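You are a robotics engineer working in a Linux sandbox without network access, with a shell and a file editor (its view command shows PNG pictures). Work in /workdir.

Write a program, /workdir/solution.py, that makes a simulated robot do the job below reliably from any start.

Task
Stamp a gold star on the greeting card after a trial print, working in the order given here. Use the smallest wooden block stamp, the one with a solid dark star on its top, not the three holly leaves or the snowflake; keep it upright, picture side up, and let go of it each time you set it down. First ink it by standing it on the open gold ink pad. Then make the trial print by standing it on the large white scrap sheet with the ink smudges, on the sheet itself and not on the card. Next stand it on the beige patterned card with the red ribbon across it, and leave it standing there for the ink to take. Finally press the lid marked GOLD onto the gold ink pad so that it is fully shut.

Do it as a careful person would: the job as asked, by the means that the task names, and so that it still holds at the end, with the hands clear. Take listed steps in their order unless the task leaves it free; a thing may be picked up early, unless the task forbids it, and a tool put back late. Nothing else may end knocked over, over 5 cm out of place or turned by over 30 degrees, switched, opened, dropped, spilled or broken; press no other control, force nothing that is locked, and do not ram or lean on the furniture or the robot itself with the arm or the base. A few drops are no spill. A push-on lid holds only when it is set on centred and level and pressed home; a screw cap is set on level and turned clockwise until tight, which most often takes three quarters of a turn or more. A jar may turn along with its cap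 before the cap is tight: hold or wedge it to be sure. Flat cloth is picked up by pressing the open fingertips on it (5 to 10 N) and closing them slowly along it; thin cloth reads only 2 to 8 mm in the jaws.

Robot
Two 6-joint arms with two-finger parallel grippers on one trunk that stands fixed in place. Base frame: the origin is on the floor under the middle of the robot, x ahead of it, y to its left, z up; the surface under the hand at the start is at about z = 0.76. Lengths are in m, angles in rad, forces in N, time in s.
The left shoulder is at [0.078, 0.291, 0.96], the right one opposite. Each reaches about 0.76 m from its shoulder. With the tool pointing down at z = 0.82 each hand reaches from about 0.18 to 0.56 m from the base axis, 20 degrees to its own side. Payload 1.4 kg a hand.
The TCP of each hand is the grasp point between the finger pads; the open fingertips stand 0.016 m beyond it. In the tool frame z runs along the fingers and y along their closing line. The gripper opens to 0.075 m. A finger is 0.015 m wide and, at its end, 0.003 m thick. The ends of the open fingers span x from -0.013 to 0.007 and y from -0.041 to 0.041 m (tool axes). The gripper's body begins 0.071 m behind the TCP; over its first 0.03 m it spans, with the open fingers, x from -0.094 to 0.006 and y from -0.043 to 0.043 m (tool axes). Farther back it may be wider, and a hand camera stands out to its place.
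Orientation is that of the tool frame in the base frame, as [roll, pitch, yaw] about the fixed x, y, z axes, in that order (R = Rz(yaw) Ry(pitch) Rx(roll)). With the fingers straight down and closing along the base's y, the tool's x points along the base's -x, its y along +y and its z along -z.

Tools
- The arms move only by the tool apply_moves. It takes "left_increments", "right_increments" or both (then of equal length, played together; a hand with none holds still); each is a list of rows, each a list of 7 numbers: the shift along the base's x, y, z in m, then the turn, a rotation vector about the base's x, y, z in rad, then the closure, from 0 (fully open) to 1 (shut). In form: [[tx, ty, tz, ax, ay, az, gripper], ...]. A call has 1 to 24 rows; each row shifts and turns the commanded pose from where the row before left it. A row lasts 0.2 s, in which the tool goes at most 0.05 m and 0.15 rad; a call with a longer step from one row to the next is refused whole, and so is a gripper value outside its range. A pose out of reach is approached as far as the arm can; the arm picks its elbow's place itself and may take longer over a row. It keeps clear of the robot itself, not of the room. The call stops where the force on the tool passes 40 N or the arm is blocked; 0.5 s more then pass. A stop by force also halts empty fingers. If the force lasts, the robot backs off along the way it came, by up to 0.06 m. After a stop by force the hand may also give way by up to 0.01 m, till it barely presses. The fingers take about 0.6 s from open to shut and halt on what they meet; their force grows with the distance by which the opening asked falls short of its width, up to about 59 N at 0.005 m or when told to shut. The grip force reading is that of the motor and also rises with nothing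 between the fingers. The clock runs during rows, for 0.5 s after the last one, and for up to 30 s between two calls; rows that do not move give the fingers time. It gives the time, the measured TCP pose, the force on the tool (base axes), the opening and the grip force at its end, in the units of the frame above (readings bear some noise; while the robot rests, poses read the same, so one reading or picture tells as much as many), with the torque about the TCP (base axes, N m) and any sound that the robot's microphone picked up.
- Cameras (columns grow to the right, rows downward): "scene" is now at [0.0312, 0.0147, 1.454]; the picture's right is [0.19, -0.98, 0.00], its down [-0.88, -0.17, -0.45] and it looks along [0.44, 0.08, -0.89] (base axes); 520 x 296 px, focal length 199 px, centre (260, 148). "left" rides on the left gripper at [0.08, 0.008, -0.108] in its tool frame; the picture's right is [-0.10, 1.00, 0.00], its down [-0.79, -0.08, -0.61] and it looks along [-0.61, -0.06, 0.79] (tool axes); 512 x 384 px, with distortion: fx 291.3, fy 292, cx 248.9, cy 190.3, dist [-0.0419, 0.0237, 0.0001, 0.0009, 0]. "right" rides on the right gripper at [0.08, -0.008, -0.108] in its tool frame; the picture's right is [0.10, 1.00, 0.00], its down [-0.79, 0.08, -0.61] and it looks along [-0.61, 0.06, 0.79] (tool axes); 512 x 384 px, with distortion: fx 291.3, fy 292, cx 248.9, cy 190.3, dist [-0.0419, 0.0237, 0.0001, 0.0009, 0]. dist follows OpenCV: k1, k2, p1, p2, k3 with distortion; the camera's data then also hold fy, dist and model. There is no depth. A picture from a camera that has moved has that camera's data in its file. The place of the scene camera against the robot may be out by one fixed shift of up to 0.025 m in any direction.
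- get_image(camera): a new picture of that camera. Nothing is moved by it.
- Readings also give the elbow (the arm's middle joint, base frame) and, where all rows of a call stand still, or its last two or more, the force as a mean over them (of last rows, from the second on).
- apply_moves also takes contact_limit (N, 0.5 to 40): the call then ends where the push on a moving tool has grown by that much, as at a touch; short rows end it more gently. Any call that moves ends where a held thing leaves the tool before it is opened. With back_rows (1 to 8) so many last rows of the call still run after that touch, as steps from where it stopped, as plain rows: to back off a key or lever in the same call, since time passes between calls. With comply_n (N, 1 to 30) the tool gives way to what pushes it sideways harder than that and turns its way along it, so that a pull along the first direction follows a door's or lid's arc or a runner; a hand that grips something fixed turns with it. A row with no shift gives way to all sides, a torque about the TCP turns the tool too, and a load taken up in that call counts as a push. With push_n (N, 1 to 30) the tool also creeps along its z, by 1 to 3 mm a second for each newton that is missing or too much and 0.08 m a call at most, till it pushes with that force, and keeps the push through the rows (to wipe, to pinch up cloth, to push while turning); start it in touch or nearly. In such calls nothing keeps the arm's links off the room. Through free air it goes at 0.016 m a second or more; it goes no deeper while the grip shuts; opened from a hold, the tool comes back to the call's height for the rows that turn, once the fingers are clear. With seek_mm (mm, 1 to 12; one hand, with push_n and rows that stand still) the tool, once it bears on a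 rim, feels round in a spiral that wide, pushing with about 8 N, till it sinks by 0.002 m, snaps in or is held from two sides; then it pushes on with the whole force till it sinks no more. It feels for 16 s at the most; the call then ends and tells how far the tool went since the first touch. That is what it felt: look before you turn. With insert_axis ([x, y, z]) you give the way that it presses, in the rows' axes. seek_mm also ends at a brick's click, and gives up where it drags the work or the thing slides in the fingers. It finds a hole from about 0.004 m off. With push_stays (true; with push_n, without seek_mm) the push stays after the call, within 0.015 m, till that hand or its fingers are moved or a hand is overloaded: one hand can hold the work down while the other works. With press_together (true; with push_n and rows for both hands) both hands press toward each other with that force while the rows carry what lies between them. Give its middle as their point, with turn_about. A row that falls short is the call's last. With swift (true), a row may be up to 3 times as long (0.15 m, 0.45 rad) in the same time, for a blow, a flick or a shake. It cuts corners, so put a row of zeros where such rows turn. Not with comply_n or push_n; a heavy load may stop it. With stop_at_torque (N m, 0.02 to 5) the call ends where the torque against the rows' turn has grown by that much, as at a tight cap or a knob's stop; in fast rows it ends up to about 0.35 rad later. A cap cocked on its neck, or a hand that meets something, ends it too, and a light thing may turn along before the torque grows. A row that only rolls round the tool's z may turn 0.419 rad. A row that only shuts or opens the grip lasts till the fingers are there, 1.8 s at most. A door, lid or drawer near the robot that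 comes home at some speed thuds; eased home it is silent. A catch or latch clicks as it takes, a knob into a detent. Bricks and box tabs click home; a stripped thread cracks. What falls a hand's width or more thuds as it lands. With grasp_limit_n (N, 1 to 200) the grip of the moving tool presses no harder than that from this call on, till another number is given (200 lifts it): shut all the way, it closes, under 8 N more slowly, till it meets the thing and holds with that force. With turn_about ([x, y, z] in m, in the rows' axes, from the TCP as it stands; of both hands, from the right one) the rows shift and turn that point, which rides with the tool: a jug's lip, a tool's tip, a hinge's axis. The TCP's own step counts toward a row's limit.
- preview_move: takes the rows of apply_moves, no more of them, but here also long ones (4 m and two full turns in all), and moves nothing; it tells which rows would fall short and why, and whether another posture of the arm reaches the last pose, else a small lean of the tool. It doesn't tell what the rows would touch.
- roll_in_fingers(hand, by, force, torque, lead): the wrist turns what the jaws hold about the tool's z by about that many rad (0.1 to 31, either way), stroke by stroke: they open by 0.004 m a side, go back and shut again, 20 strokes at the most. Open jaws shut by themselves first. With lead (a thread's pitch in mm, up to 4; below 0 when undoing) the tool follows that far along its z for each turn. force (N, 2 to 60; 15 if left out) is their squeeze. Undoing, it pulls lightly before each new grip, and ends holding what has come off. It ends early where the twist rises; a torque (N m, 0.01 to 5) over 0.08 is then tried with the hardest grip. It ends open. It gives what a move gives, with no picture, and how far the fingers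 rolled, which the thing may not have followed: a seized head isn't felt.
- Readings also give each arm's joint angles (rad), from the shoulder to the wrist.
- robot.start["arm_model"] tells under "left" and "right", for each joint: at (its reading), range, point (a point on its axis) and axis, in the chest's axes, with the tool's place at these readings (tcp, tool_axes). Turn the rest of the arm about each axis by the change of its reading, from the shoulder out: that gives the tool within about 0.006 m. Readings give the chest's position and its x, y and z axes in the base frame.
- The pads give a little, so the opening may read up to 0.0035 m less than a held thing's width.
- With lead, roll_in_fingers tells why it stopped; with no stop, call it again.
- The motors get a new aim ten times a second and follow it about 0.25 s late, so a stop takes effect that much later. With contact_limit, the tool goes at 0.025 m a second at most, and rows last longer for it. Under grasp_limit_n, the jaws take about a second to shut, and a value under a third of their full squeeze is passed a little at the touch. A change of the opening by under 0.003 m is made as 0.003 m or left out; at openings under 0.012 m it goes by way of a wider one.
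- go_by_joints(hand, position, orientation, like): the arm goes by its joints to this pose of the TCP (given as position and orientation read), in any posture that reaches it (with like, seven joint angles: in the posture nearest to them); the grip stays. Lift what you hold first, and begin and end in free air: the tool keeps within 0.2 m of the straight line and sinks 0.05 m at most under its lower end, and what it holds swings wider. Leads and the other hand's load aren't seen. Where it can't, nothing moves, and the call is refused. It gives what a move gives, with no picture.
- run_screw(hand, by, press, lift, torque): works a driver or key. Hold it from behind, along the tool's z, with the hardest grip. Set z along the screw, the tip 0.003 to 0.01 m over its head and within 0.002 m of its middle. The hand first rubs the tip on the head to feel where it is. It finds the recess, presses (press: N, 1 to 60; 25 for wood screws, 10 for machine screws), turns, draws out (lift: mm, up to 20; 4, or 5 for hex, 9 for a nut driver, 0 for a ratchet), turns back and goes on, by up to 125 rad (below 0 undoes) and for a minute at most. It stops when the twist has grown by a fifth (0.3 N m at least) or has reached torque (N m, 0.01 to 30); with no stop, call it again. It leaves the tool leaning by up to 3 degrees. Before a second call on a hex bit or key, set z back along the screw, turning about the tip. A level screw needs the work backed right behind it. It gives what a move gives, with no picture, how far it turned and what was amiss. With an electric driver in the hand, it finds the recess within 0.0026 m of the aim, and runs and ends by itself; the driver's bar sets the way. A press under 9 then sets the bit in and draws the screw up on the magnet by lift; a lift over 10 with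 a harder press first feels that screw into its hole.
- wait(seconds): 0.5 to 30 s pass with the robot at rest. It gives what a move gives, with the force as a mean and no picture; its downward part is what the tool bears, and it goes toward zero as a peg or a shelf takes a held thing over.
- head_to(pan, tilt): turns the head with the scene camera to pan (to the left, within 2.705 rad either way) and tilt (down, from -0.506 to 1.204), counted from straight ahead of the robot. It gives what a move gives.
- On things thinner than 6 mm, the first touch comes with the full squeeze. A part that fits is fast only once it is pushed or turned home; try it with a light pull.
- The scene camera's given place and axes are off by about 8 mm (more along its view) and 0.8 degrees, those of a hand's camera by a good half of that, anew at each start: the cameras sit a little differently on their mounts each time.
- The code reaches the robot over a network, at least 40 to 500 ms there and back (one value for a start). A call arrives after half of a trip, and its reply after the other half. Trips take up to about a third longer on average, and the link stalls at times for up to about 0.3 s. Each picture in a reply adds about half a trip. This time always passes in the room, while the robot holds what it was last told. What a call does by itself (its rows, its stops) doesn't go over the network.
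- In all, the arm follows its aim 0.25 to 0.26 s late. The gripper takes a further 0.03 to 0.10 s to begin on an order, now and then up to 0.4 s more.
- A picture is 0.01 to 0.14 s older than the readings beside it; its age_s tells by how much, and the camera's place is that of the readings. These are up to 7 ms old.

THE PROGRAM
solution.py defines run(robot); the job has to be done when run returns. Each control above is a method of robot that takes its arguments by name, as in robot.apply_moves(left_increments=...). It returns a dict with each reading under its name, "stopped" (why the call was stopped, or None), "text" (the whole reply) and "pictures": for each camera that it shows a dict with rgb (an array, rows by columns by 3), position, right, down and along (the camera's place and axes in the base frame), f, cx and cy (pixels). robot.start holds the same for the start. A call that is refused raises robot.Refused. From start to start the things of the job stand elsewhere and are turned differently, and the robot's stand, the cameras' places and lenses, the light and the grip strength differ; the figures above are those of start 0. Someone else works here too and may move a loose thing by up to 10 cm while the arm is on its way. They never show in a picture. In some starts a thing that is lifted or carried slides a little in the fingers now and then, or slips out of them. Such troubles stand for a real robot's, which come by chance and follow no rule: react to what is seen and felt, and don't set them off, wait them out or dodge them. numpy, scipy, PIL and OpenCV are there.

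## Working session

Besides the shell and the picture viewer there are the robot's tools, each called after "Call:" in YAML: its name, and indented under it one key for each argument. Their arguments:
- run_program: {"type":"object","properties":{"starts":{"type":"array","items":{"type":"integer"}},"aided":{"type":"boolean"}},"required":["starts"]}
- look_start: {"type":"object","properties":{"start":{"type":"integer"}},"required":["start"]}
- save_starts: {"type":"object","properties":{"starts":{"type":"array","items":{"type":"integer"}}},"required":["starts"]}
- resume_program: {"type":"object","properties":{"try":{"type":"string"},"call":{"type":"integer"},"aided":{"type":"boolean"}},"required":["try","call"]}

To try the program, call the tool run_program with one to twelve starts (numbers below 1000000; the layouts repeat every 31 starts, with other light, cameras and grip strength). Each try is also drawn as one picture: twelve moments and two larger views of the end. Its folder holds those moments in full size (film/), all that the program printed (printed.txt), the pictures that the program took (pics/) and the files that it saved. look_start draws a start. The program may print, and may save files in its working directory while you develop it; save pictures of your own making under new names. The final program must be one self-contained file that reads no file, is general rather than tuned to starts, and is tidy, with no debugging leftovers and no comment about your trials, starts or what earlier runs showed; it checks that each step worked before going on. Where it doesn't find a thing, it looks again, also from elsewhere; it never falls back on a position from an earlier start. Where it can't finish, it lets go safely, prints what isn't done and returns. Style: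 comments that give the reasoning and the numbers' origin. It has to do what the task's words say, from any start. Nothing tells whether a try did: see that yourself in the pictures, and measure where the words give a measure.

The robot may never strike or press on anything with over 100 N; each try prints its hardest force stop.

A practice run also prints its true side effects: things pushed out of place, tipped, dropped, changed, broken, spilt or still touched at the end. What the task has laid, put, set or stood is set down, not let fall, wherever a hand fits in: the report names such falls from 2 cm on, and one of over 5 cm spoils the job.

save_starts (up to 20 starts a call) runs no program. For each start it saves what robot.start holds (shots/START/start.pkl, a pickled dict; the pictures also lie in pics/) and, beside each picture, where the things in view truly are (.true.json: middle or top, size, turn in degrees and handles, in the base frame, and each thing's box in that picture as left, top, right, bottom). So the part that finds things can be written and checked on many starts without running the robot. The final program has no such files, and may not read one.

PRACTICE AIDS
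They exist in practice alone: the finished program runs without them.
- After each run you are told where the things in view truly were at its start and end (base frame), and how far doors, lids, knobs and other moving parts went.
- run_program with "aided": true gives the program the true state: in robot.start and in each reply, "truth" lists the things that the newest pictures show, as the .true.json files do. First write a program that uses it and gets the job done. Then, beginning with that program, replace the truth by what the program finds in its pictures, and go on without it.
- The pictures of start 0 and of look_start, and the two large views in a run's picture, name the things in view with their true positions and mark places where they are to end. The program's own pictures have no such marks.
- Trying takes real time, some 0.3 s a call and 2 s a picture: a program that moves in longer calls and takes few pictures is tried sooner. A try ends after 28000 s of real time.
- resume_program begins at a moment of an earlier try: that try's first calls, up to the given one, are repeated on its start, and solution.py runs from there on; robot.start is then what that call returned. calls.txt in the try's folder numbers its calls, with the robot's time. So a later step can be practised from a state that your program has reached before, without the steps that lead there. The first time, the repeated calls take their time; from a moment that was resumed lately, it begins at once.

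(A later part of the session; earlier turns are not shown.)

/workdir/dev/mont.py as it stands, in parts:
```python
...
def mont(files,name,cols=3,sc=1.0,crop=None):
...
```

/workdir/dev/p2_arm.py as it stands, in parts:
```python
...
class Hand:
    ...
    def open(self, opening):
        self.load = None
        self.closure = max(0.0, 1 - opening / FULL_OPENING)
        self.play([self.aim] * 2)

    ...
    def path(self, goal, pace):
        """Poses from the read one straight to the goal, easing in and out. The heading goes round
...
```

```bash
cd /workdir && cat dev/p3_job.py; cat dev/dbg.py dev/x1.py dev/build.sh dev/lg.sh
```

```text
# ---------------------------------------------------------------- the job

CARRY = 0.038      # height of a carried thing's foot: 14 mm over the other stamps, and no higher
LEANS = (0.0, 0.15, 0.3, 0.42, 0.52, -0.15, -0.3)
ATTEMPTS = 6


class Grip(NamedTuple):
    hand: Hand
    heading: float
    lean: float
    forward: float  # of the thing's middle from the fingertips

    def on(self, thing, pose):
        """The tool's pose on the thing in this pose: square to it, nearest to the heading."""
        heading = self.heading + wrap(yaw_of(pose) - self.heading, thing.grip_period)
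        tips = apply(pose, [0, 0, thing.grip_height]) - self.forward * toward(heading)
        return stance(tips, heading, self.lean)

    def peek(self, thing):
        """The shift that lets the camera see 2 cm of the sponge past a held lid, which else hides
        the pad. A leaning camera sees under the lid and needs less."""
        return shift(*toward(self.heading) * (0.022 - 0.035 * self.lean) * isinstance(thing, Lid))

    def resembles(self, other):
        return abs(wrap(self.heading - other.heading, np.pi)) < 0.5 and self.forward == other.forward


class Job:
    def __init__(self, robot):
        self.robot = robot
        self.hands = self.right, self.left = Hand(robot, "right"), Hand(robot, "left")
        self.hand = self.right  # the one at work; the other is parked
        self.stamp, self.pad, self.lid, self.card, self.blank = Stamp(), Pad(), Lid(), Card(), Blank()
        self.on_table = [self.lid, self.pad, self.card]  # these can gauge a hand
        self.failed = []    # grips that didn't get hold of the thing
        self.origin = None  # where the load was taken from

    # ------------------------------------------------------------ looking

    def ground(self, place):
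        """Height of what a stamp at this place stands on."""
        return TABLE_Z + max([0.0] + [thing.height for thing in self.on_table if thing.covers(place)])

    def look(self, *wanted):
        """Take a picture and bring all that it shows up to date; wanted things that aren't where
        they were are searched for in it. True if all of these were found."""
        hand = self.hand
        view = hand.view()
        if hand.load:
            self.check_load(view)
            view = view.without(inv(hand.mount) @ hand.hold, hand.load.corners())
        beside = view
        if self.stamp.pose is not None and hand.load is not self.stamp:
            beside = view.without(inv(hand.camera) @ self.stamp.pose, self.stamp.corners())
        # The nearest thing gauges the hand best, and the rest are then fitted with that gauge.
        flat = sorted((self.lid, self.pad, self.card),
                      key=lambda thing: 1.0 if thing.pose is None else apart(thing.pose, hand.pose))
        found = []
        for thing in flat + [self.stamp]:
            if thing is not hand.load and self.sight(view if thing is self.stamp else beside, thing,
                                                     thing in wanted, may_gauge=not found):
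                found.append(thing)
        if self.blank in wanted and self.sight_blank(beside):
            found.append(self.blank)
        return all(thing in found for thing in wanted)

    def sight(self, view, thing, search, may_gauge):
        hand = self.hand
        guesses = []
        if thing.pose is not None and thing.share_in(view, inv(hand.camera) @ thing.pose) > (0.08 if search else 0.6):
            guesses = [(thing.pose, 0.18 if search else 0.6)]
        if search:
            guesses = itertools.chain(guesses, ((guess, 0.55) for guess in thing.guesses(view, hand.camera, TABLE_Z)))
        for guess, least_seen in guesses:
            if thing is self.stamp:
                prior = hand.expecting(self.ground(guess[:3, 3]), 0.008, 0.002)
            elif thing in self.on_table:
                prior = hand.expecting(TABLE_Z)
            else:
                prior = hand.expecting(guess[2, 3], 0.1, 0.01)
            pose = thing.fit(view, inv(hand.camera) @ guess, prior, least_seen)
            # From farther than 0.45 m a pixel is too coarse to tell the things apart.
            if pose is None or np.linalg.norm(pose[:3, 3]) > 0.45:
                continue
            if may_gauge and thing in self.on_table and thing.share_in(view, pose) > 0.6:
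                hand.gauge(pose)
            thing.pose = hand.camera @ pose
            return True
        return False

    def sight_blank(self, view):
        """Keep the place for the trial print if it is still good, else choose one that both arms reach best."""
        blank, others = self.blank, (self.lid, self.pad, self.card)
        if blank.pose is not None:
            points, room, shown = blank.survey(view, self.hand.camera, blank.pose[:3, 3], others)
            cost = np.linalg.norm(points - blank.pose[:3, 3], axis=2)
            # The stamp's corners stand 23 mm from its middle.
            good = (room > 0.034) & (shown > 0.25) & (cost < 0.025)
        if (blank.pose is None or not good.any()) and self.card.pose is not None:
            points, room, shown = blank.survey(view, self.hand.camera, self.card.pose[:3, 3], others)
            cost = np.max([np.linalg.norm(points - hand.arm.points[0], axis=2) for hand in self.hands], 0)
            good = (room > 0.04) & (shown > 0.9)
        elif blank.pose is None:
            return False
        if good.any():
            blank.pose = frame(place=points[good][np.argmin(cost[good])])
        return good.any()

    def check_load(self, view):
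        """See how the thing sits in the fingers: it can slide and swing between the pads, but not twist."""
        hand = self.hand

        def prior(pose):
            hold = hand.mount @ pose
            return np.r_[(hold - hand.hold)[:3, 3] / [0.004, 0.002, 0.004],
                         turn_of(hold[:3, :3] @ hand.hold[:3, :3].T) / [0.02, 0.06, 0.02]]

        pose = hand.load.fit(view, inv(hand.mount) @ hand.hold, prior, 0.4)
        if not hand.holds():
            raise Trouble(f"{hand.load.name} isn't in the fingers")
        if pose is not None:
            hand.hold = hand.mount @ pose
        hand.load.pose = hand.pose @ hand.hold

    def travel(self, hand, target):
        """Bring an empty hand to a pose over the table, the other one out of its way."""
        if hand is not self.hand:
            self.hand.park()
        self.hand, hand.parked = hand, False
        hand.rise(0.06)
        hand.glide(target)

    def vantages(self, hand, thing):
        """Where to look from: over the thing's last place, then all over the table with both hands."""
        known = self.card if thing is self.blank and thing.pose is None else thing
        if known.pose is not None:
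            place = known.pose[:3, 3] - (known is not thing) * np.array([0.05, 0.05, 0])
            for height, swing in ((0.11, 0.0), (0.18, 0.0), (0.15, 0.9), (0.15, -0.9)):
                yield hand, hand.over(place, height, swing)
        for swing in (0.0, 0.8):
            for x, y in ((0.34, -0.12), (0.46, -0.14), (0.36, 0.08), (0.48, 0.0), (0.32, -0.25), (0.46, -0.25)):
                yield self.right, self.right.over(np.array([x, y, TABLE_Z]), 0.19, swing)
            for x, y in ((0.34, 0.18), (0.46, 0.16), (0.36, -0.04), (0.48, 0.04)):
                yield self.left, self.left.over(np.array([x, y, TABLE_Z]), 0.19, -swing)

    def find(self, thing, hand):
        for hand, pose in self.vantages(hand, thing):
            if pose is not None:
                self.travel(hand, pose)
                unknown = [other for other in (*self.on_table, self.stamp) if other.pose is None]
                if unknown:
                    self.look(*unknown)
                if self.look(thing):
                    return
        raise Defeat(f"{thing.name} was not found")

    # ------------------------------------------------------------ carrying

    def seat(self, thing, place, yaw):
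        """The thing's pose when set down; only the lid has to be square to its place."""
        if thing is self.lid and place is self.pad:
            yaw += wrap(yaw_of(place.pose) - yaw, np.pi)
            return upright(apply(place.pose, [0, 0, place.ledge]), yaw)
        return upright(apply(place.pose, [0, 0, place.height]), yaw)

    def crowding(self, thing, pose):
        """How far the open fingertips in this pose are from having 6 mm of room, from 0 to 1."""
        tips = np.array([[x, y * (thing.grip_opening / 2 + 0.002), 0.016] for x in (-0.01, 0.006) for y in (-1, 1)])
        others = [other for other in (self.lid, self.pad, self.stamp)
                  if other is not thing and not other.covers(thing.pose[:3, 3])]
        return np.mean([any(other.covers(apply(pose, tips), margin).any() for other in others)
                        for margin in (0.0, 0.002, 0.004, 0.006)])

    def plan(self, thing, place):
        """The grip that takes the thing and sets it on its place with most ease, at both ends."""
        def merit(grip, pose):
            arm, tool = grip.hand.arm, grip.on(thing, pose)
            ease = min(arm.ease(tool), arm.ease(grip.peek(thing) @ raised(tool, 0.045)))
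            return ease - 0.1 * abs(wrap(grip.heading - arm.bearing(tool))) if ease > 0.1 else -np.inf

        plans = []
        for hand, lean, forward in itertools.product(self.hands, LEANS, thing.grip_places):
            takings = [Grip(hand, heading, lean, forward)
                       for heading in yaw_of(thing.pose) + np.arange(0, 6.2, thing.grip_period)]
            taking_merit, taking = max(((merit(grip, thing.pose) - 2 * self.crowding(thing, grip.on(thing, thing.pose))
                                         - sum(map(grip.resembles, self.failed)), grip) for grip in takings),
                                       key=lambda pair: pair[0])
            if taking_merit == -np.inf:
                continue
            for swing in (-1.5, 0.0, 1.5):
                seat = self.seat(thing, place, hand.arm.bearing(place.pose) + swing)
                setting = taking._replace(heading=yaw_of(seat))
                cost = 0.5 * abs(lean) + 10 * abs(forward) + 0.1 * (hand is not self.hand)
                plans.append((taking_merit + merit(setting, seat) - cost, taking, setting))
        best = max(plans, key=lambda plan: plan[0], default=[-np.inf])
        if best[0] == -np.inf:
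            raise Trouble(f"no hand reaches both {thing.name} and {place.name}")
        return best[1:]

    def close_in(self, thing, aim, height, tolerance):
        """Glide to `height` over the tool pose that `aim` gives, looking at the thing after each
        move, until it is that near: the joints' friction leaves each move a millimetre or two off."""
        hand, held_up = self.hand, 0
        for _ in range(14):
            target = raised(aim(), height)
            if hand.arm.ease(hand.corrected(target, -1)) < 0.05:
                raise Trouble(f"{thing.name} is out of reach for this grip")
            hand.glide(target, 0.012)
            if not self.look(thing):
                raise OutOfSight(f"{thing.name} is no longer where it was")
            target = raised(aim(), height)
            off = apply(target, TIPS) - apply(hand.pose, TIPS)
            twist = np.linalg.norm(turn_of(target[:3, :3] @ hand.pose[:3, :3].T))
            if np.hypot(*off[:2]) < tolerance and abs(off[2]) < 0.002 + height / 6 and twist < 0.015 + 5 * tolerance:
                return
            if np.hypot(*off[:2]) > 0.015 and tolerance < 0.005:
                raise OutOfSight(f"{thing.name} has been moved")
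            held_up = held_up + 1 if off[2] < -0.006 else 0
            if held_up == 3:
                raise Trouble(f"something is in the way at {thing.name}")
        raise Trouble(f"the hand didn't settle at {thing.name}")

    def take(self, thing, grip):
        hand = grip.hand

        def aim():
            return grip.on(thing, thing.pose)

        self.travel(hand, raised(aim(), 0.06))
        hand.open(thing.grip_opening)
        self.close_in(thing, aim, 0.05, 0.008)
        self.close_in(thing, aim, 0.022, 0.002)
        self.failed.append(grip)  # till it has proved good
        self.close_in(thing, aim, 0.0, 0.003)
        hand.shut(25)
        # The pads centre the thing and turn it square; along them it stays where it stood.
        hand.load, hand.hold, self.origin = thing, inv(aim()) @ thing.pose, thing.pose
        hand.hold[[0, 2], 3] = (inv(hand.pose) @ thing.pose)[[0, 2], 3]
        self.look()
        self.failed.clear()
        self.lift()

    def lift(self):
        hand = self.hand
        hand.rise(CARRY + apply(hand.pose, TIPS)[2] - (hand.pose @ hand.hold)[2, 3])

    def set_down(self, pose):
        """Lower the load, make sure by a light push that it bears, and let go."""
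        hand = self.hand
        hand.glide(pose @ inv(hand.hold), 0.004)
        hand.press(3)
        hand.load.pose = hand.pose @ hand.hold
        hand.open(hand.load.grip_opening)
        hand.rise(0.08)

    def bring(self, place, grip):
        """Carry the load to just over its place, and give the pose in which it is to stand there."""
        hand = self.hand
        thing = hand.load
        yaw = grip.heading + yaw_of(hand.pose @ hand.hold) - heading_of(hand.pose)

        def aim():
            return grip.peek(thing) @ self.seat(thing, place, yaw) @ inv(hand.hold)

        for _ in range(3):
            try:
                self.close_in(place, aim, TABLE_Z + CARRY - self.seat(thing, place, yaw)[2, 3], 0.008)
                self.close_in(place, aim, thing.hover, 0.004)
                return self.seat(thing, place, yaw)
            except OutOfSight:
                self.lift()
                self.look_round(place)
        raise Trouble(f"{place.name} keeps out of sight")

    def look_round(self, place):
        """Seek a place that has been moved by up to 10 cm, keeping the load low."""
        hand, middle = self.hand, self.hand.pose
        for ahead, aside in ((0, 0), (-0.06, 0), (-0.11, 0), (-0.04, 0.07), (-0.04, -0.07), (0.06, 0)):
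            pose = shift(*turn(UP * heading_of(middle)) @ [ahead, aside, 0]) @ middle
            if hand.arm.ease(pose) > 0.1:
                hand.glide(pose, 0.012)
                if self.look(place):
                    return
        raise Trouble(f"{place.name} is no longer where it was")

    def fetch(self, thing, place):
        """Look closely at both with the hand that will do it and take the thing. Gives the grip
        as it is to be at the place."""
        hand = self.hand
        for _ in range(3):
            if not (thing is self.lid and self.lid.covers(self.pad.pose[:3, 3], 0.02)):
                self.find(place, hand)
            self.find(thing, hand)
            taking, setting = self.plan(thing, place)
            hand = taking.hand
            if hand is self.hand:
                break
        self.take(thing, taking)
        return setting

    def recover(self):
        """Get the hand empty and up: what it still holds goes back to where it was taken from."""
        hand = self.hand
        if hand.load and hand.holds():
            self.lift()
            hand.glide(raised(self.origin, TABLE_Z + CARRY - self.origin[2, 3]) @ inv(hand.hold), 0.012)
            self.set_down(self.origin)
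        elif hand.closure == 1.0:
            hand.open(max(hand.opening + 0.008, 0.02))
        hand.rise(0.08)

    # ------------------------------------------------------------ the steps

    def stamp_is_on(self, place):
        """Look whether the stamp stands on its place, star up and clear of the place's edges."""
        if not self.look(self.stamp):
            self.find(self.stamp, self.hand)
        if place is not self.blank and not self.look(place):
            return False
        return bool(place.covers(self.stamp.pose[:3, 3], -0.02)) and tilt_of(self.stamp.pose) < 0.1

    def stand_stamp(self, place):
        grip = self.fetch(self.stamp, place)
        self.set_down(self.bring(place, grip))
        self.robot.wait(seconds=2)  # for the ink
        if not self.stamp_is_on(place):
            raise Trouble(f"the stamp doesn't stand on {place.name}")

    def lay_lid(self):
        """Lay the lid on the pad's lip. The last stretch is blind, as the lid hides the pad."""
        grip = self.fetch(self.lid, self.pad)
        hand = self.hand
        self.on_table = [self.pad, self.card]
        seat = self.bring(self.pad, grip)
        for height in (self.lid.hover, 0.012, 0.009, 0.005):  # the lip stands 5 mm over the seat
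            hand.glide(raised(seat, height) @ inv(hand.hold), 0.004)
        self.lid.pose = hand.pose @ hand.hold
        hand.open(FULL_OPENING)
        return grip

    def ease_lid_in(self, grip):
        """The lid has under 1 mm of play on the lip, less than the arm can aim. But lid and base
        are equally wide, so a pinch round both squares them. A lid that is still off lengthwise
        then hangs down at the end that juts out; slid uphill, it meets the lip and falls in."""
        hand, lid = self.hand, self.lid

        def beside(height):
            self.pad.pose = upright([*lid.pose[:2, 3], TABLE_Z], yaw_of(lid.pose))
            return grip.on(lid, raised(self.pad.pose, height))

        if not self.look(lid):
            raise OutOfSight(f"{lid.name} isn't on the pad")
        # Crosswise, too, the base juts out under the high side, so the fingers keep to that side.
        aside = toward(grip.heading + np.pi / 2)
        aside = shift(*aside * np.clip(-0.04 * lid.pose[:3, 2] @ aside, -0.0012, 0.0012))
        self.close_in(lid, lambda: aside @ beside(0.0), 0.0, 0.003)
        hand.shut(10)
        hand.open(FULL_OPENING)
        self.close_in(lid, lambda: beside(0.011), 0.0, 0.003)
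        ahead = toward(grip.heading)
        uphill = -np.sign(lid.pose[:3, 2] @ ahead) * ahead
        hand.shut(10)
        hand.glide(shift(*(0.005 * uphill - 0.002 * UP)) @ hand.pose, 0.002)
        hand.open(FULL_OPENING)
        hand.rise(0.06)

    def press_lid(self):
        """Press its middle with the shut fingertips, as upright as the reach allows."""
        hand, lid = self.hand, self.lid
        if not self.look(lid):
            raise OutOfSight(f"{lid.name} isn't on the pad")
        bearing = hand.arm.bearing(lid.pose)

        def aim():
            return stance(apply(lid.pose, [0, 0, lid.height]), bearing, lean)

        for lean in np.arange(0, 0.7, 0.05):
            if min(hand.arm.ease(hand.corrected(raised(aim(), up), -1)) for up in (0.0, 0.04)) > 0.45:
                break
        hand.shut(25)
        self.close_in(lid, aim, 0.04, 0.008)
        self.close_in(lid, aim, 0.012, 0.003)
        hand.glide(aim(), 0.004)
        for force in (16, 26):  # push fits take 6 to 30 N
            if not hand.heard_snap:
                hand.press(force)
        hand.rise(0.07)

    def shut_pad(self):
        if not self.hand.heard_snap:
            self.ease_lid_in(self.lay_lid())
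            self.press_lid()
        if not self.hand.heard_snap:
            raise Trouble(f"{self.lid.name} didn't snap home")
        self.hand.open(FULL_OPENING)
        self.look(self.lid)

    def attempt(self, step, *arguments):
        for _ in range(ATTEMPTS):
            try:
                return step(*arguments)
            except Trouble as trouble:
                print(f"Beginning again: {trouble}.")
                self.recover()
        raise Defeat("it went wrong too often")

    def prepare(self):
        for hand in self.hands:
            first = View(self.robot.start["pictures"][hand.side])
            hand.park()
            mount = find_mount([first, hand.view()], hand.mount)
            hand.mount = hand.mount if mount is None else mount


# ======== dev only
np.set_printoptions(precision=1,suppress=True,linewidth=200)
class Spy:
    def __init__(s,robot):
        s.r=robot;s.start=robot.start;s.Refused=robot.Refused;s.n=0;s.truth={};s.log=[];s.upd(robot.start)
    def upd(s,r):
        for t in r.get('truth',[]) or []: s.truth[t['name']]=t
    def __getattr__(s,k):
        f=getattr(s.r,k)
        def g(**kw):
            r=f(**kw);s.n+=1;s.upd(r)
            if k!='get_image':
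                extra=[l for l in r['text'].split('\n') if not l.startswith(('t:','left_','right_','chest','head','right joints','left joints'))]
                opts={a:b for a,b in kw.items() if 'increments' not in a}
                side='left' if 'left_increments' in kw else 'right'
                if extra or opts or VERB: LOG('   #%d t=%.1f'%(s.n,r['t']),opts,np.array(r[side+'_position'])*1000,r[side+'_ft_force'],r[side+'_width'],extra)
            return r
        return g
VERB=False
_f=open('log.txt','w')
def LOG(*a):
    print(*a,file=_f);_f.flush()
def P(p): return None if p is None else '[%.1f %.1f %.1f y%.1f t%.1f]'%(*(p[:3,3]*1000-[0,0,760]),np.degrees(yaw_of(p)),np.degrees(tilt_of(p)))
def _wrap(cls,name,fmt):
    f=getattr(cls,name)
    def g(self,*a,**k):
        try: r=f(self,*a,**k)
        except Exception as e:
            if name in('look',): LOG('  ',name,'RAISES',e)
            raise
        m=fmt(self,r,*a,**k)
        if m: LOG(m)
        return r
    setattr(cls,name,g)
def _look(j,r,*w):
    h=j.hand;tp=apply(h.pose,TIPS)*1000-[0,0,760]
    return ' #%d %s tips %s h%.0f sag %s d%.1f %s %s %s'%(j.robot.n,h.side[0],tp,np.degrees(heading_of(h.pose)),np.degrees(h.sag[:2]),h.drop*1000,'OK' if r else 'MISS',
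        ' '.join('%s %s q%s'%(type(t).__name__,P(t.pose),np.round(np.array(getattr(t,'quality',()),float),2).tolist()) for t in w),
        'load %s hold %s q%s'%(P(h.load.pose),h.hold[:3,3]*1000,np.round(np.array(h.load.quality,float),2).tolist()) if h.load else '')
_wrap(Job,'look',_look)
_wrap(Job,'plan',lambda j,r,t,p:'PLAN %s -> %s: %s lean %.2f take %.0f set %.0f fwd %.3f'%(t.name,p.name,r[0].hand.side,r[0].lean,np.degrees(r[0].heading),np.degrees(r[1].heading),r[0].forward))
_wrap(Job,'close_in',lambda j,r,t,a,h,tol:'  closed in %.3f off %s'%(h,(apply(raised(a(),h),TIPS)-apply(j.hand.pose,TIPS))*1000))
_print=print
def print(*a,**k):
    if 'file' not in k: LOG('PRINT',*a)
    _print(*a,**k)

def rel(j):
    T=j.robot.truth
    if 'gold ink pad lid' not in T or 'gold ink pad' not in T: return ''
    l,p=T['gold ink pad lid'],T['gold ink pad']
    d=turn(UP*-heading_of(j.hand.pose))@(np.array(l['centre'])-p['centre'])*1000
    return 'TRUE lid-pad %s dyaw %.0f tilt %s z %s pad %s %s'%(d[:2],wrap(l['yaw']-p['yaw'],180),l['tilt'],l['foot_top_z'],p['centre'][:2],p['yaw'])
_wrap(Job,'look',lambda j,r,*w:'        '+rel(j) if j.lid in w and j.lid not in j.on_table and j.robot.truth else None)
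for _n in ('lay_lid','ease_lid_in','press_lid','recover','set_down'): _wrap(Job,_n,lambda j,r,*a,_n=_n:'DONE '+_n)
_wrap(Job,'stamp_is_on',lambda j,r,p:'STAMP ON %s %s rel %s'%(p.name,r,P(raised(inv(p.pose)@j.stamp.pose,0.76))))
def run(robot):
    robot=Spy(robot);job=Job(robot);job.prepare();hand=job.right;lid,pad=job.lid,job.pad
    job.find(pad,hand);job.find(lid,hand)
    job.attempt(job.shut_pad)
#!/bin/bash
# usage: build.sh parts...
cd /workdir; cat dev/p1_vision.py dev/p2_arm.py "$@" > solution.py; python3 -c "import ast;ast.parse(open('solution.py').read())"
#!/bin/bash
# usage: lg.sh rundir [from-pattern] [width]
grep -A2000 -m1 "${2:-.}" $1/log.txt | grep -v grasp_limit | sed -e 's/ sag \[[^]]*\] d[-0-9.]*//' | cut -c1-${3:-150}
```

```bash
cd /workdir && ls runs/017_start1 runs/017_start1/pics | head -30; dev/lg.sh runs/017_start1 PLAN 200 | head -40
```

```text
runs/017_start1:
calls.txt
film
film.png
log.txt
pics
printed.txt
solution.py

runs/017_start1/pics:
000_left.json
000_left.png
000_right.json
000_right.png
000_scene.json
000_scene.png
003_right.json
003_right.png
007_left.json
007_left.png
010_right.json
010_right.png
011_right.json
011_right.png
014_right.json
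014_right.png
015_right.json
015_right.png
018_right.json
018_right.png
PLAN the GOLD lid -> the gold ink pad: right lean 0.30 take 93 set 25 fwd 0.000
 #22 r tips [ 369.3 -119.6   53.2] h93 OK Lid [371.9 -115.5 0.0 y92.4 t0.0] q[1.0, 1.0, 0.78, 0.68] 
  closed in 0.050 off [ 2.6  4.1 -1.2]
 #24 r tips [ 372.2 -115.9   23.4] h93 OK Lid [371.1 -114.5 0.0 y92.7 t0.0] q[0.99, 1.0, 0.78, 0.68] 
  closed in 0.022 off [-1.1  1.4  0.6]
 #26 r tips [ 370.4 -114.6    3. ] h93 OK Lid [371.0 -113.8 0.0 y92.6 t0.0] q[0.89, 0.9, 0.77, 0.69] 
  closed in 0.000 off [ 0.6  0.8 -1. ]
 #28 r tips [ 370.9 -114.3    3. ] h93 OK  load [370.7 -113.9 0.1 y92.5 t0.0] hold [ 2.4  0.1 18.8] q[0.95, 0.82, 0.77, 0.69]
 #31 r tips [ 507.8 -104.8   42.4] h26 OK Pad [498.0 -112.9 -0.1 y25.1 t0.6] q[0.8, 0.41, 0.64, 0.66, 0.96] load [508.3 -104.4 39.5 y25.7 t0.4] hold [ 2.3  0.1 18.9] q[0.94, 0.82, 0.79, 0.68]
  closed in 0.031 off [ 0.1 -3.5 -1.6]
 #33 r tips [ 507.  -107.2   36. ] h25 MISS Pad [498.0 -112.9 -0.1 y25.1 t0.6] q[0.2, 0.66] load [507.3 -106.9 33.2 y25.1 t0.4] hold [ 2.4  0.1 18.8] q[0.96, 0.82, 0.8, 0.68]
 #35 r tips [ 506.3 -106.8   36.1] h25 MISS Pad [498.0 -112.9 -0.1 y25.1 t0.6] q[0.24, 0.49] load [506.7 -106.5 33.3 y25.2 t0.3] hold [ 2.4  0.1 18.8] q[0.96, 0.82, 0.8, 0.68]
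 #37 r tips [ 452.4 -133.    34.5] h25 MISS Pad [498.0 -112.9 -0.1 y25.1 t0.6] q[0.34, 0.6] load [452.8 -132.7 31.6 y24.8 t0.5] hold [ 2.4  0.  18.9] q[0.96, 0.82, 0.8, 0.68]
 #39 r tips [ 406.2 -154.2   35.7] h25 OK Pad [499.2 -106.0 -2.2 y25.1 t0.4] q[0.98, 0.25, 0.43, 0.68, 0.93] load [406.7 -154.0 32.8 y24.8 t0.2] hold [ 2.4  0.  18.9] q[0.95, 0.82, 0.8, 0.69]
 #41 r tips [ 510.3 -101.3   41.4] h25 MISS Pad [499.2 -106.0 -2.2 y25.1 t0.4] q[0.49, 0.4] load [510.7 -101.0 38.6 y25.1 t0.6] hold [ 2.4  0.1 18.8] q[0.94, 0.82, 0.79, 0.68]
 #43 r tips [ 510.9 -101.3   43.1] h25 MISS Pad [499.2 -106.0 -2.2 y25.1 t0.4] q[0.43, 0.35] load [511.3 -101.0 40.3 y25.2 t0.6] hold [ 2.4  0.1 18.8] q[0.93, 0.82, 0.8, 0.67]
 #45 r tips [ 455.6 -127.1   39.2] h25 MISS Pad [499.2 -106.0 -2.2 y25.1 t0.4] q[0.25, 0.71] load [456.0 -126.8 36.3 y24.9 t0.3] hold [ 2.4  0.  18.9] q[0.97, 0.82, 0.81, 0.68]
 #47 r tips [ 410.5 -148.7   41.5] h25 MISS Pad [499.2 -106.0 -2.2 y25.1 t0.4] q[0.25, 0.59] load [410.9 -148.4 38.7 y25.2 t0.3] hold [ 2.4  0.1 18.8] q[0.97, 0.82, 0.8, 0.68]
 #49 r tips [445.2 -55.3  42.9] h26 MISS Pad [499.2 -106.0 -2.2 y25.1 t0.4] q[0.22, 0.86] load [445.5 -55.1 40.2 y25.4 t0.7] hold [ 2.5  0.  18.7] q[0.94, 0.82, 0.81, 0.69]
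 #51 r tips [ 504.5 -180.5   41.9] h26 MISS Pad [499.2 -106.0 -2.2 y25.1 t0.4] q[0.43, 0.58] load [504.9 -180.2 39.2 y25.6 t0.8] hold [ 2.4  0.1 18.8] q[0.86, 0.82, 0.8, 0.69]
 #53 r tips [566.6 -75.3  41.9] h25 OK Pad [497.0 -113.5 1.1 y25.3 t0.6] q[1.0, 0.37, 0.6, 0.66, 0.88] load [567.0 -75.0 39.1 y24.8 t1.0] hold [ 2.4  0.1 18.8] q[0.98, 0.82, 0.79, 0.68]
 #55 r tips [ 505.1 -108.7   37.5] h26 MISS Pad [497.0 -113.5 1.1 y25.3 t0.6] q[0.11, 0.69] load [505.4 -108.4 34.6 y25.6 t0.5] hold [ 2.4  0.1 18.8] q[0.95, 0.82, 0.79, 0.68]
 #57 r tips [ 504.3 -108.2   36.4] h26 MISS Pad [497.0 -113.5 1.1 y25.3 t0.6] q[0.12, 0.69] load [504.7 -107.9 33.6 y25.6 t0.6] hold [ 2.4  0.1 18.8] q[0.99, 0.82, 0.8, 0.69]
 #59 r tips [ 450.  -134.3   37.1] h25 MISS Pad [497.0 -113.5 1.1 y25.3 t0.6] q[0.34, 0.6] load [450.4 -134.1 34.3 y25.3 t0.6] hold [ 2.4  0.1 18.8] q[0.98, 0.82, 0.8, 0.68]
 #61 r tips [ 405.8 -157.    37.7] h25 OK Pad [499.0 -105.5 -2.7 y24.6 t0.3] q[0.98, 0.25, 0.44, 0.71, 0.92] load [406.1 -156.7 34.9 y25.3 t0.6] hold [ 2.4  0.1 18.8] q[0.96, 0.82, 0.8, 0.69]
PRINT Beginning again: the gold ink pad keeps out of sight.
DONE set_down
DONE recover
 #69 r tips [ 500.3 -104.7  111.9] h24 OK Pad [497.8 -112.1 0.0 y25.1 t0.0] q[1.0, 0.88, 0.59, 0.63, 0.94] 
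 #71 r tips [ 370.5 -115.3  109.8] h31 OK Lid [368.2 -117.9 2.2 y92.5 t1.5] q[1.0, 1.0, 0.73, 0.67] 
        TRUE lid-pad [-113.1   56.2] dyaw 67 tilt 0 z [0.76, 0.772] pad [0.496, -0.112] 23.0
PLAN the GOLD lid -> the gold ink pad: right lean 0.30 take 92 set 25 fwd 0.000
 #75 r tips [ 368.6 -117.7   54.3] h92 OK Lid [372.3 -115.6 1.1 y92.1 t1.1] q[1.0, 1.0, 0.81, 0.68] 
        TRUE lid-pad [ -3.5 126.3] dyaw 67 tilt 0 z [0.76, 0.772] pad [0.496, -0.112] 23.0
  closed in 0.050 off [ 3.6  2.  -1.1]
 #77 r tips [ 371.9 -115.    25.9] h92 OK Lid [371.9 -115.4 0.9 y92.1 t1.2] q[0.99, 1.0, 0.81, 0.69] 
        TRUE lid-pad [ -3.6 126.3] dyaw 67 tilt 0 z [0.76, 0.772] pad [0.496, -0.112] 23.0
  closed in 0.022 off [-0.  -0.5 -1. ]
 #79 r tips [ 371.7 -116.     4. ] h92 OK Lid [371.5 -115.8 0.8 y92.1 t1.3] q[0.89, 0.9, 0.79, 0.69] 
        TRUE lid-pad [ -4.5 126.2] dyaw 67 tilt 0 z [0.76, 0.772] pad [0.496, -0.112] 23.0
```

```bash
cd /workdir && dev/lg.sh runs/017_start2 'DONE lay_lid' 200 | head -70
```

```text
DONE lay_lid
 #52 r tips [553.7 -97.3  16.9] h66 OK Lid [553.9 -97.3 10.0 y65.5 t0.4] q[0.92, 0.9, 0.66, 0.65] 
        TRUE lid-pad [0. 0.] dyaw 0 tilt 0 z [0.769, 0.781] pad [0.552, -0.104] 63.0
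 #54 r tips [555.  -97.9   5.2] h65 OK Lid [554.2 -97.5 10.0 y65.5 t0.4] q[0.9, 0.78, 0.59, 0.63] 
        TRUE lid-pad [0. 0.] dyaw 0 tilt 0 z [0.769, 0.781] pad [0.552, -0.104] 63.0
 #56 r tips [554.7 -96.8   5.4] h65 OK Lid [553.9 -96.3 10.2 y65.6 t0.4] q[0.9, 0.78, 0.59, 0.63] 
        TRUE lid-pad [0. 0.] dyaw 0 tilt 0 z [0.769, 0.781] pad [0.552, -0.104] 63.0
 #58 r tips [554.3 -96.2   5.1] h66 OK Lid [553.5 -95.7 9.9 y65.7 t0.4] q[0.9, 0.78, 0.6, 0.64] 
        TRUE lid-pad [0. 0.] dyaw 0 tilt 0 z [0.769, 0.781] pad [0.552, -0.104] 63.0
 #60 r tips [554.4 -96.3   5. ] h66 OK Lid [553.6 -95.8 9.8 y65.7 t0.4] q[0.9, 0.78, 0.59, 0.64] 
        TRUE lid-pad [0. 0.] dyaw 0 tilt 0 z [0.769, 0.781] pad [0.552, -0.104] 63.0
 #62 r tips [554.3 -95.8   5.2] h65 OK Lid [553.5 -95.2 10.0 y65.7 t0.3] q[0.9, 0.78, 0.59, 0.63] 
        TRUE lid-pad [0. 0.] dyaw 0 tilt 0 z [0.769, 0.781] pad [0.552, -0.104] 63.0
 #64 r tips [554.  -95.6   4.5] h66 OK Lid [553.1 -95.1 9.3 y65.8 t0.3] q[0.92, 0.78, 0.59, 0.63] 
        TRUE lid-pad [0. 0.] dyaw 0 tilt 0 z [0.769, 0.781] pad [0.552, -0.104] 63.0
 #66 r tips [554.  -95.4   5. ] h66 OK Lid [553.1 -95.0 9.7 y65.8 t0.4] q[0.89, 0.79, 0.59, 0.63] 
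        TRUE lid-pad [0. 0.] dyaw 0 tilt 0 z [0.769, 0.781] pad [0.552, -0.104] 63.0
 #68 r tips [553.7 -95.4   4.8] h66 OK Lid [552.8 -95.0 9.5 y65.7 t0.4] q[0.88, 0.78, 0.59, 0.62] 
        TRUE lid-pad [0. 0.] dyaw 0 tilt 0 z [0.769, 0.781] pad [0.552, -0.104] 63.0
 #70 r tips [553.8 -95.4   4.9] h66 OK Lid [552.9 -95.0 9.6 y65.7 t0.4] q[0.89, 0.78, 0.58, 0.63] 
        TRUE lid-pad [0. 0.] dyaw 0 tilt 0 z [0.769, 0.781] pad [0.552, -0.104] 63.0
 #72 r tips [553.8 -95.3   4.8] h66 OK Lid [552.9 -94.8 9.5 y65.7 t0.4] q[0.89, 0.79, 0.59, 0.64] 
        TRUE lid-pad [0. 0.] dyaw 0 tilt 0 z [0.769, 0.781] pad [0.552, -0.104] 63.0
 #74 r tips [553.8 -95.3   4.7] h66 OK Lid [552.9 -94.8 9.4 y65.8 t0.4] q[0.89, 0.78, 0.58, 0.63] 
        TRUE lid-pad [0. 0.] dyaw 0 tilt 0 z [0.769, 0.781] pad [0.552, -0.104] 63.0
 #76 r tips [553.8 -95.2   4.6] h66 OK Lid [552.9 -94.7 9.3 y65.8 t0.4] q[0.9, 0.78, 0.58, 0.63] 
        TRUE lid-pad [0. 0.] dyaw 0 tilt 0 z [0.769, 0.781] pad [0.552, -0.104] 63.0
 #78 r tips [553.8 -95.2   4.6] h66 OK Lid [552.9 -94.8 9.3 y65.8 t0.4] q[0.9, 0.78, 0.58, 0.63] 
        TRUE lid-pad [0. 0.] dyaw 0 tilt 0 z [0.769, 0.781] pad [0.552, -0.104] 63.0
 #80 r tips [553.9 -95.2   4.5] h66 OK Lid [552.9 -94.9 9.3 y65.9 t0.5] q[0.89, 0.79, 0.59, 0.63] 
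        TRUE lid-pad [0. 0.] dyaw 0 tilt 0 z [0.769, 0.781] pad [0.552, -0.104] 63.0
PRINT Beginning again: the hand didn't settle at the GOLD lid.
DONE recover
 #85 r tips [553.5 -93.6 103.8] h23 MISS Card None q[0.1, 0.5] 
 #86 r tips [553.5 -93.6 103.8] h23 OK Lid [550.4 -96.6 9.2 y65.8 t1.0] q[1.0, 0.93, 0.73, 0.69] 
        TRUE lid-pad [0. 0.] dyaw 0 tilt 0 z [0.769, 0.781] pad [0.552, -0.104] 63.0
PLAN the GOLD lid -> the gold ink pad: right lean 0.52 take 66 set 66 fwd 0.000
 #90 r tips [552.  -95.3  58.6] h66 OK Lid [554.3 -97.9 10.7 y65.2 t0.5] q[1.0, 1.0, 0.73, 0.69] 
        TRUE lid-pad [0. 0.] dyaw 0 tilt 0 z [0.769, 0.781] pad [0.552, -0.104] 63.0
  closed in 0.050 off [ 2.3 -2.6  4.1]
 #92 r tips [553.4 -96.5  31.4] h66 OK Lid [554.1 -97.9 10.3 y65.3 t0.4] q[0.97, 1.0, 0.7, 0.67] 
        TRUE lid-pad [0. 0.] dyaw 0 tilt 0 z [0.769, 0.781] pad [0.552, -0.104] 63.0
  closed in 0.022 off [ 0.7 -1.4  2.9]
 #94 r tips [553.4 -97.2  10.1] h66 OK Lid [554.0 -97.6 10.3 y65.5 t0.3] q[0.95, 0.83, 0.63, 0.65] 
        TRUE lid-pad [0. 0.] dyaw 0 tilt 0 z [0.769, 0.781] pad [0.552, -0.104] 63.0
 #96 r tips [553.  -97.3  10.9] h65 OK Lid [553.8 -97.2 10.9 y65.4 t0.4] q[0.96, 0.83, 0.63, 0.64] 
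        TRUE lid-pad [0. 0.] dyaw 0 tilt 0 z [0.769, 0.781] pad [0.552, -0.104] 63.0
 #98 r tips [553.1 -97.2  11.1] h65 OK Lid [553.7 -97.3 11.0 y65.4 t0.4] q[0.93, 0.83, 0.63, 0.65] 
        TRUE lid-pad [0. 0.] dyaw 0 tilt 0 z [0.769, 0.781] pad [0.552, -0.104] 63.0
  closed in 0.000 off [ 0.6 -0.1  1.8]
 #100 r tips [554.7 -96.2  11. ] h65 OK  load [554.4 -96.7 11.1 y65.3 t0.3] hold [ 2.5  0.1 15.6] q[0.96, 0.74, 0.63, 0.64]
 #105 r tips [554.4 -92.   35.4] h66 MISS Pad [552.9 -94.9 0.0 y65.9 t0.0] q[0.33, 0.55] load [554.2 -92.5 35.4 y65.6 t0.2] hold [ 2.4  0.1 15.7] q[0.92, 0.74, 0.63, 0.64]
 #107 r tips [554.6 -92.8  35.3] h66 MISS Pad [552.9 -94.9 0.0 y65.9 t0.0] q[0.33, 0.55] load [554.4 -93.2 35.3 y65.5 t0.4] hold [ 2.4  0.1 15.7] q[0.92, 0.74, 0.63, 0.64]
 #109 r tips [ 527.9 -147.1   32. ] h66 MISS Pad [552.9 -94.9 0.0 y65.9 t0.0] q[0.34, 0.43] load [527.6 -147.5 32.1 y65.6 t0.7] hold [ 2.4  0.1 15.7] q[0.97, 0.74, 0.62, 0.64]
 #111 r tips [ 507.2 -192.9   34. ] h66 MISS Pad [552.9 -94.9 0.0 y65.9 t0.0] q[0.08, 0.74] load [506.8 -193.5 34.2 y65.5 t0.8] hold [ 2.5  0.1 15.5] q[0.91, 0.74, 0.61, 0.63]
 #113 r tips [ 474.5 -100.5   35.4] h65 MISS Pad [552.9 -94.9 0.0 y65.9 t0.0] q[0.43, 0.83] load [474.1 -101.1 35.5 y65.2 t0.1] hold [ 2.5  0.1 15.5] q[0.43, 0.81]
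 #115 r tips [ 605.  -156.1   40.9] h66 MISS Pad [552.9 -94.9 0.0 y65.9 t0.0] q[0.32, 0.66] load [604.6 -156.7 41.1 y65.7 t0.8] hold [ 2.5  0.1 15.5] q[0.4, 0.81]
 #117 r tips [581.5 -37.6  38. ] h66 MISS Pad [552.9 -94.9 0.0 y65.9 t0.0] q[0.34, 0.57] load [581.1 -38.2 38.2 y65.5 t0.5] hold [ 2.5  0.1 15.5] q[0.42, 0.81]
PRINT Beginning again: the gold ink pad is no longer where it was.
DONE set_down
DONE recover
 #125 r tips [554.6 -95.  111.9] h23 MISS Card None q[0.17, 0.61] 
 #126 r tips [554.6 -95.  111.9] h23 OK Lid [548.4 -97.6 7.1 y65.6 t10.2] q[1.0, 0.89, 0.76, 0.67] 
        TRUE lid-pad [78.7 29.9] dyaw 0 tilt 9 z [0.76, 0.789] pad [0.491, -0.161] 63.0
PLAN the GOLD lid -> the gold ink pad: right lean 0.52 take 66 set 66 fwd 0.000
 #130 r tips [549.7 -96.5  60.5] h66 OK Lid [553.4 -97.2 9.9 y65.1 t9.3] q[1.0, 1.0, 0.68, 0.67] 
        TRUE lid-pad [ 78.  -31.7] dyaw 0 tilt 9 z [0.76, 0.789] pad [0.491, -0.161] 63.0
  closed in 0.050 off [ 3.9 -0.5  1.3]
 #132 r tips [553.5 -96.5  35.9] h65 OK Lid [553.3 -96.8 10.2 y65.2 t9.3] q[0.99, 1.0, 0.63, 0.66] 
        TRUE lid-pad [ 78.2 -31.1] dyaw 0 tilt 9 z [0.76, 0.789] pad [0.491, -0.161] 63.0
```

```bash
cd /workdir && python3 dev/mont.py /tmp/m1.png 3 1 runs/017_start1/pics/031_right.png runs/017_start1/pics/033_right.png runs/017_start1/pics/037_right.png runs/017_start2/pics/054_right.png runs/017_start2/pics/100_right.png runs/017_start2/pics/105_right.png runs/017_start2/pics/107_right.png runs/017_start2/pics/111_right.png runs/017_start2/pics/117_right.png; cat dev/util.py; cat dev/mont.py
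```

```text
import sys,json,glob,pickle,time; sys.path.insert(0,'dev')
from p1_vision import *
np.set_printoptions(precision=2,suppress=True,linewidth=170)
def pic(run,n):
    f=glob.glob(f'runs/{run}*/pics/{n:03d}_[rl]*.png')[0] if isinstance(n,int) else glob.glob(f'runs/{run}*/pics/{n}.png')[0]
    j=json.load(open(f[:-4]+'.json'));j['rgb']=cv2.imread(f)[...,::-1];return j
NOM={'right':frame(Rotation.from_matrix(np.array([[.1,1,0],[-.79,.08,-.61],[-.61,.06,.79]]).T).as_matrix(),(.0797,-.0078,-.1082))}
import sys,cv2,numpy as np,os
def mont(files,name,cols=3,sc=1.0,crop=None):
    ims=[]
    for f in files:
        im=cv2.imread(f)
        if crop: im=im[crop[1]:crop[3],crop[0]:crop[2]]
        im=cv2.resize(im,None,fx=sc,fy=sc,interpolation=cv2.INTER_CUBIC)
        cv2.putText(im,os.path.basename(f)[:-4],(5,18),0,0.55,(0,255,0),1)
        ims.append(im)
    h=max(i.shape[0] for i in ims);w=max(i.shape[1] for i in ims)
    ims=[cv2.copyMakeBorder(i,0,h-i.shape[0],0,w-i.shape[1],0) for i in ims]
    while len(ims)%cols: ims.append(ims[0]*0)
    cv2.imwrite(name,np.vstack([np.hstack(ims[i:i+cols]) for i in range(0,len(ims),cols)]))
if __name__=='__main__':
    mont(sys.argv[4:],sys.argv[1],int(sys.argv[2]),float(sys.argv[3]))[ WARN:0@0.030] global loadsave.cpp:275 findDecoder imread_('runs/017_start1/pics/031_right.png'): can't open/read file: check file path/integrity
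Traceback (most recent call last):
  File "/workdir/dev/mont.py", line 15, in <module>
    mont(sys.argv[4:],sys.argv[1],int(sys.argv[2]),float(sys.argv[3]))
    ~~~~^^^^^^^^^^^^^^^^^^^^^^^^^^^^^^^^^^^^^^^^^^^^^^^^^^^^^^^^^^^^^^
  File "/workdir/dev/mont.py", line 7, in mont
    im=cv2.resize(im,None,fx=sc,fy=sc,interpolation=cv2.INTER_CUBIC)
cv2.error: OpenCV(4.12.0) /io/opencv/modules/imgproc/src/resize.cpp:4208: error: (-215:Assertion failed) !ssize.empty() in function 'resize'
```

View /tmp/m1.png

```text
The path /tmp/m1.png does not exist. Please provide a valid path.
```

```bash
cd /workdir && ls runs/017_start1/pics/*.png | wc -l; ls runs/017_start1/pics/*.png | xargs -n1 basename | tr '\n' ' '; echo; ls runs/017_start2/pics/*.png | xargs -n1 basename | tr '\n' ' '; head -40 runs/017_start1/calls.txt | cut -c1-100
```

```text
118
000_left.png 000_right.png 000_scene.png 003_right.png 007_left.png 010_right.png 011_right.png 014_right.png 015_right.png 018_right.png 019_right.png 021_right.png 022_right.png 028_right.png 030_right.png 033_right.png 035_right.png 039_right.png 041_right.png 043_right.png 046_right.png 048_right.png 051_right.png 053_right.png 056_right.png 058_right.png 061_right.png 063_right.png 066_right.png 068_right.png 070_right.png 073_right.png 075_right.png 086_right.png 088_right.png 093_right.png 095_right.png 097_right.png 100_right.png 103_right.png 106_right.png 108_right.png 110_right.png 113_right.png 115_right.png 117_right.png 120_right.png 122_right.png 124_right.png 126_right.png 129_right.png 131_right.png 141_right.png 143_right.png 148_right.png 150_right.png 152_right.png 154_right.png 158_right.png 160_right.png 162_right.png 164_right.png 167_right.png 169_right.png 171_right.png 173_right.png 175_right.png 178_right.png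 180_right.png 182_right.png 191_right.png 193_right.png 198_right.png 200_right.png 202_right.png 204_right.png 207_right.png 210_right.png 212_right.png 214_right.png 216_right.png 218_right.png 220_right.png 222_right.png 231_right.png 233_right.png 238_right.png 240_right.png 242_right.png 244_right.png 247_right.png 249_right.png 252_right.png 254_right.png 256_right.png 258_right.png 260_right.png 262_right.png 264_right.png 267_right.png 269_right.png 271_right.png 280_right.png 282_right.png 286_right.png 288_right.png 290_right.png 292_right.png 296_right.png 298_right.png 300_right.png 302_right.png 304_right.png 306_right.png 308_right.png 311_right.png 314_right.png 316_right.png 
000_left.png 000_right.png 000_scene.png 003_right.png 007_left.png 010_right.png 011_right.png 015_right.png 016_right.png 019_right.png 020_right.png 023_right.png 024_right.png 026_right.png 027_right.png 033_right.png 035_right.png 038_right.png 040_right.png 042_right.png 045_right.png 047_right.png 049_right.png 052_right.png 056_right.png 058_right.png 065_right.png 068_right.png 070_right.png 072_right.png 074_right.png 077_right.png 079_right.png 081_right.png 083_right.png 086_right.png 088_right.png 090_right.png 092_right.png 095_right.png 097_right.png 103_right.png 104_right.png 109_right.png 111_right.png 113_right.png 116_right.png 118_right.png 120_right.png 126_right.png 128_right.png 130_right.png 133_right.png 135_right.png 138_right.png 140_right.png 149_right.png 151_right.png 156_right.png 158_right.png 160_right.png 162_right.png 164_right.png 168_right.png 170_right.png 172_right.png 174_right.png 177_right.png 179_right.png 181_right.png 190_right.png 191_right.png 196_right.png 198_right.png 201_right.png 203_right.png 205_right.png 207_right.png 209_right.png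 211_right.png 214_right.png 217_right.png 219_right.png 221_right.png 223_right.png 226_right.png 228_right.png 237_right.png 238_right.png 242_right.png 245_right.png 247_right.png 249_right.png 252_right.png 254_right.png 256_right.png 258_right.png 261_right.png 263_right.png 265_right.png 275_right.png 276_right.png 280_right.png 282_right.png 285_right.png 287_right.png 289_right.png 291_right.png 293_right.png 295_right.png 297_right.png 300_right.png 302_right.png 304_right.png 307_right.png 309_right.png 311_right.png 313_right.png 1 1.6 s apply_moves
2 3.4 s apply_moves
3 3.5 s get_image
4 5.2 s apply_moves
5 7.7 s apply_moves
6 7.8 s get_image
7 11.1 s apply_moves
8 11.2 s get_image
9 24.1 s get_image
10 26.0 s apply_moves
11 26.1 s get_image
12 28.2 s get_image
13 30.7 s apply_moves
14 30.8 s get_image
15 32.4 s get_image
16 34.5 s apply_moves
17 34.5 s get_image
18 36.5 s get_image
19 47.8 s apply_moves
20 48.8 s apply_moves
21 49.8 s apply_moves
22 49.9 s get_image
23 51.5 s apply_moves
24 51.6 s get_image
25 52.9 s apply_moves
26 53.0 s get_image
27 54.7 s apply_moves
28 54.8 s get_image
29 56.5 s apply_moves
30 60.3 s apply_moves
31 60.4 s get_image
32 61.5 s apply_moves
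33 61.6 s get_image
34 63.8 s apply_moves
35 63.9 s get_image
36 66.9 s apply_moves
37 66.9 s get_image
38 69.8 s apply_moves
39 69.8 s get_image
40 73.1 s apply_moves
```

```bash
cd /workdir && cat > dev/pp.py <<'E'
# usage: pp.py rundir out cols scale call#...   (montage by call number)
import sys,glob,os; sys.path.insert(0,'dev')
from mont import mont
def files(run):
    calls=[int(l.split()[0]) for l in open(run+'/calls.txt') if 'get_image' in l]
    fs=[f for f in sorted(glob.glob(run+'/pics/*.png')) if not os.path.basename(f).startswith('000')]
    return dict(zip(calls[-len(fs):],fs))
if __name__=='__main__':
    m=files(sys.argv[1]); mont([m[int(n)] for n in sys.argv[5:]],sys.argv[2],int(sys.argv[3]),float(sys.argv[4]))
E
python3 dev/pp.py runs/017_start1 /tmp/a.png 3 1 31 33 37; python3 dev/pp.py runs/017_start2 /tmp/b.png 3 1 54 100 105 107 111 117; python3 -c "
import cv2,numpy as np
cv2.imwrite('/tmp/m1.png',np.vstack([cv2.imread('/tmp/a.png'),cv2.imread('/tmp/b.png')]))"
```

```text
(no output)
```

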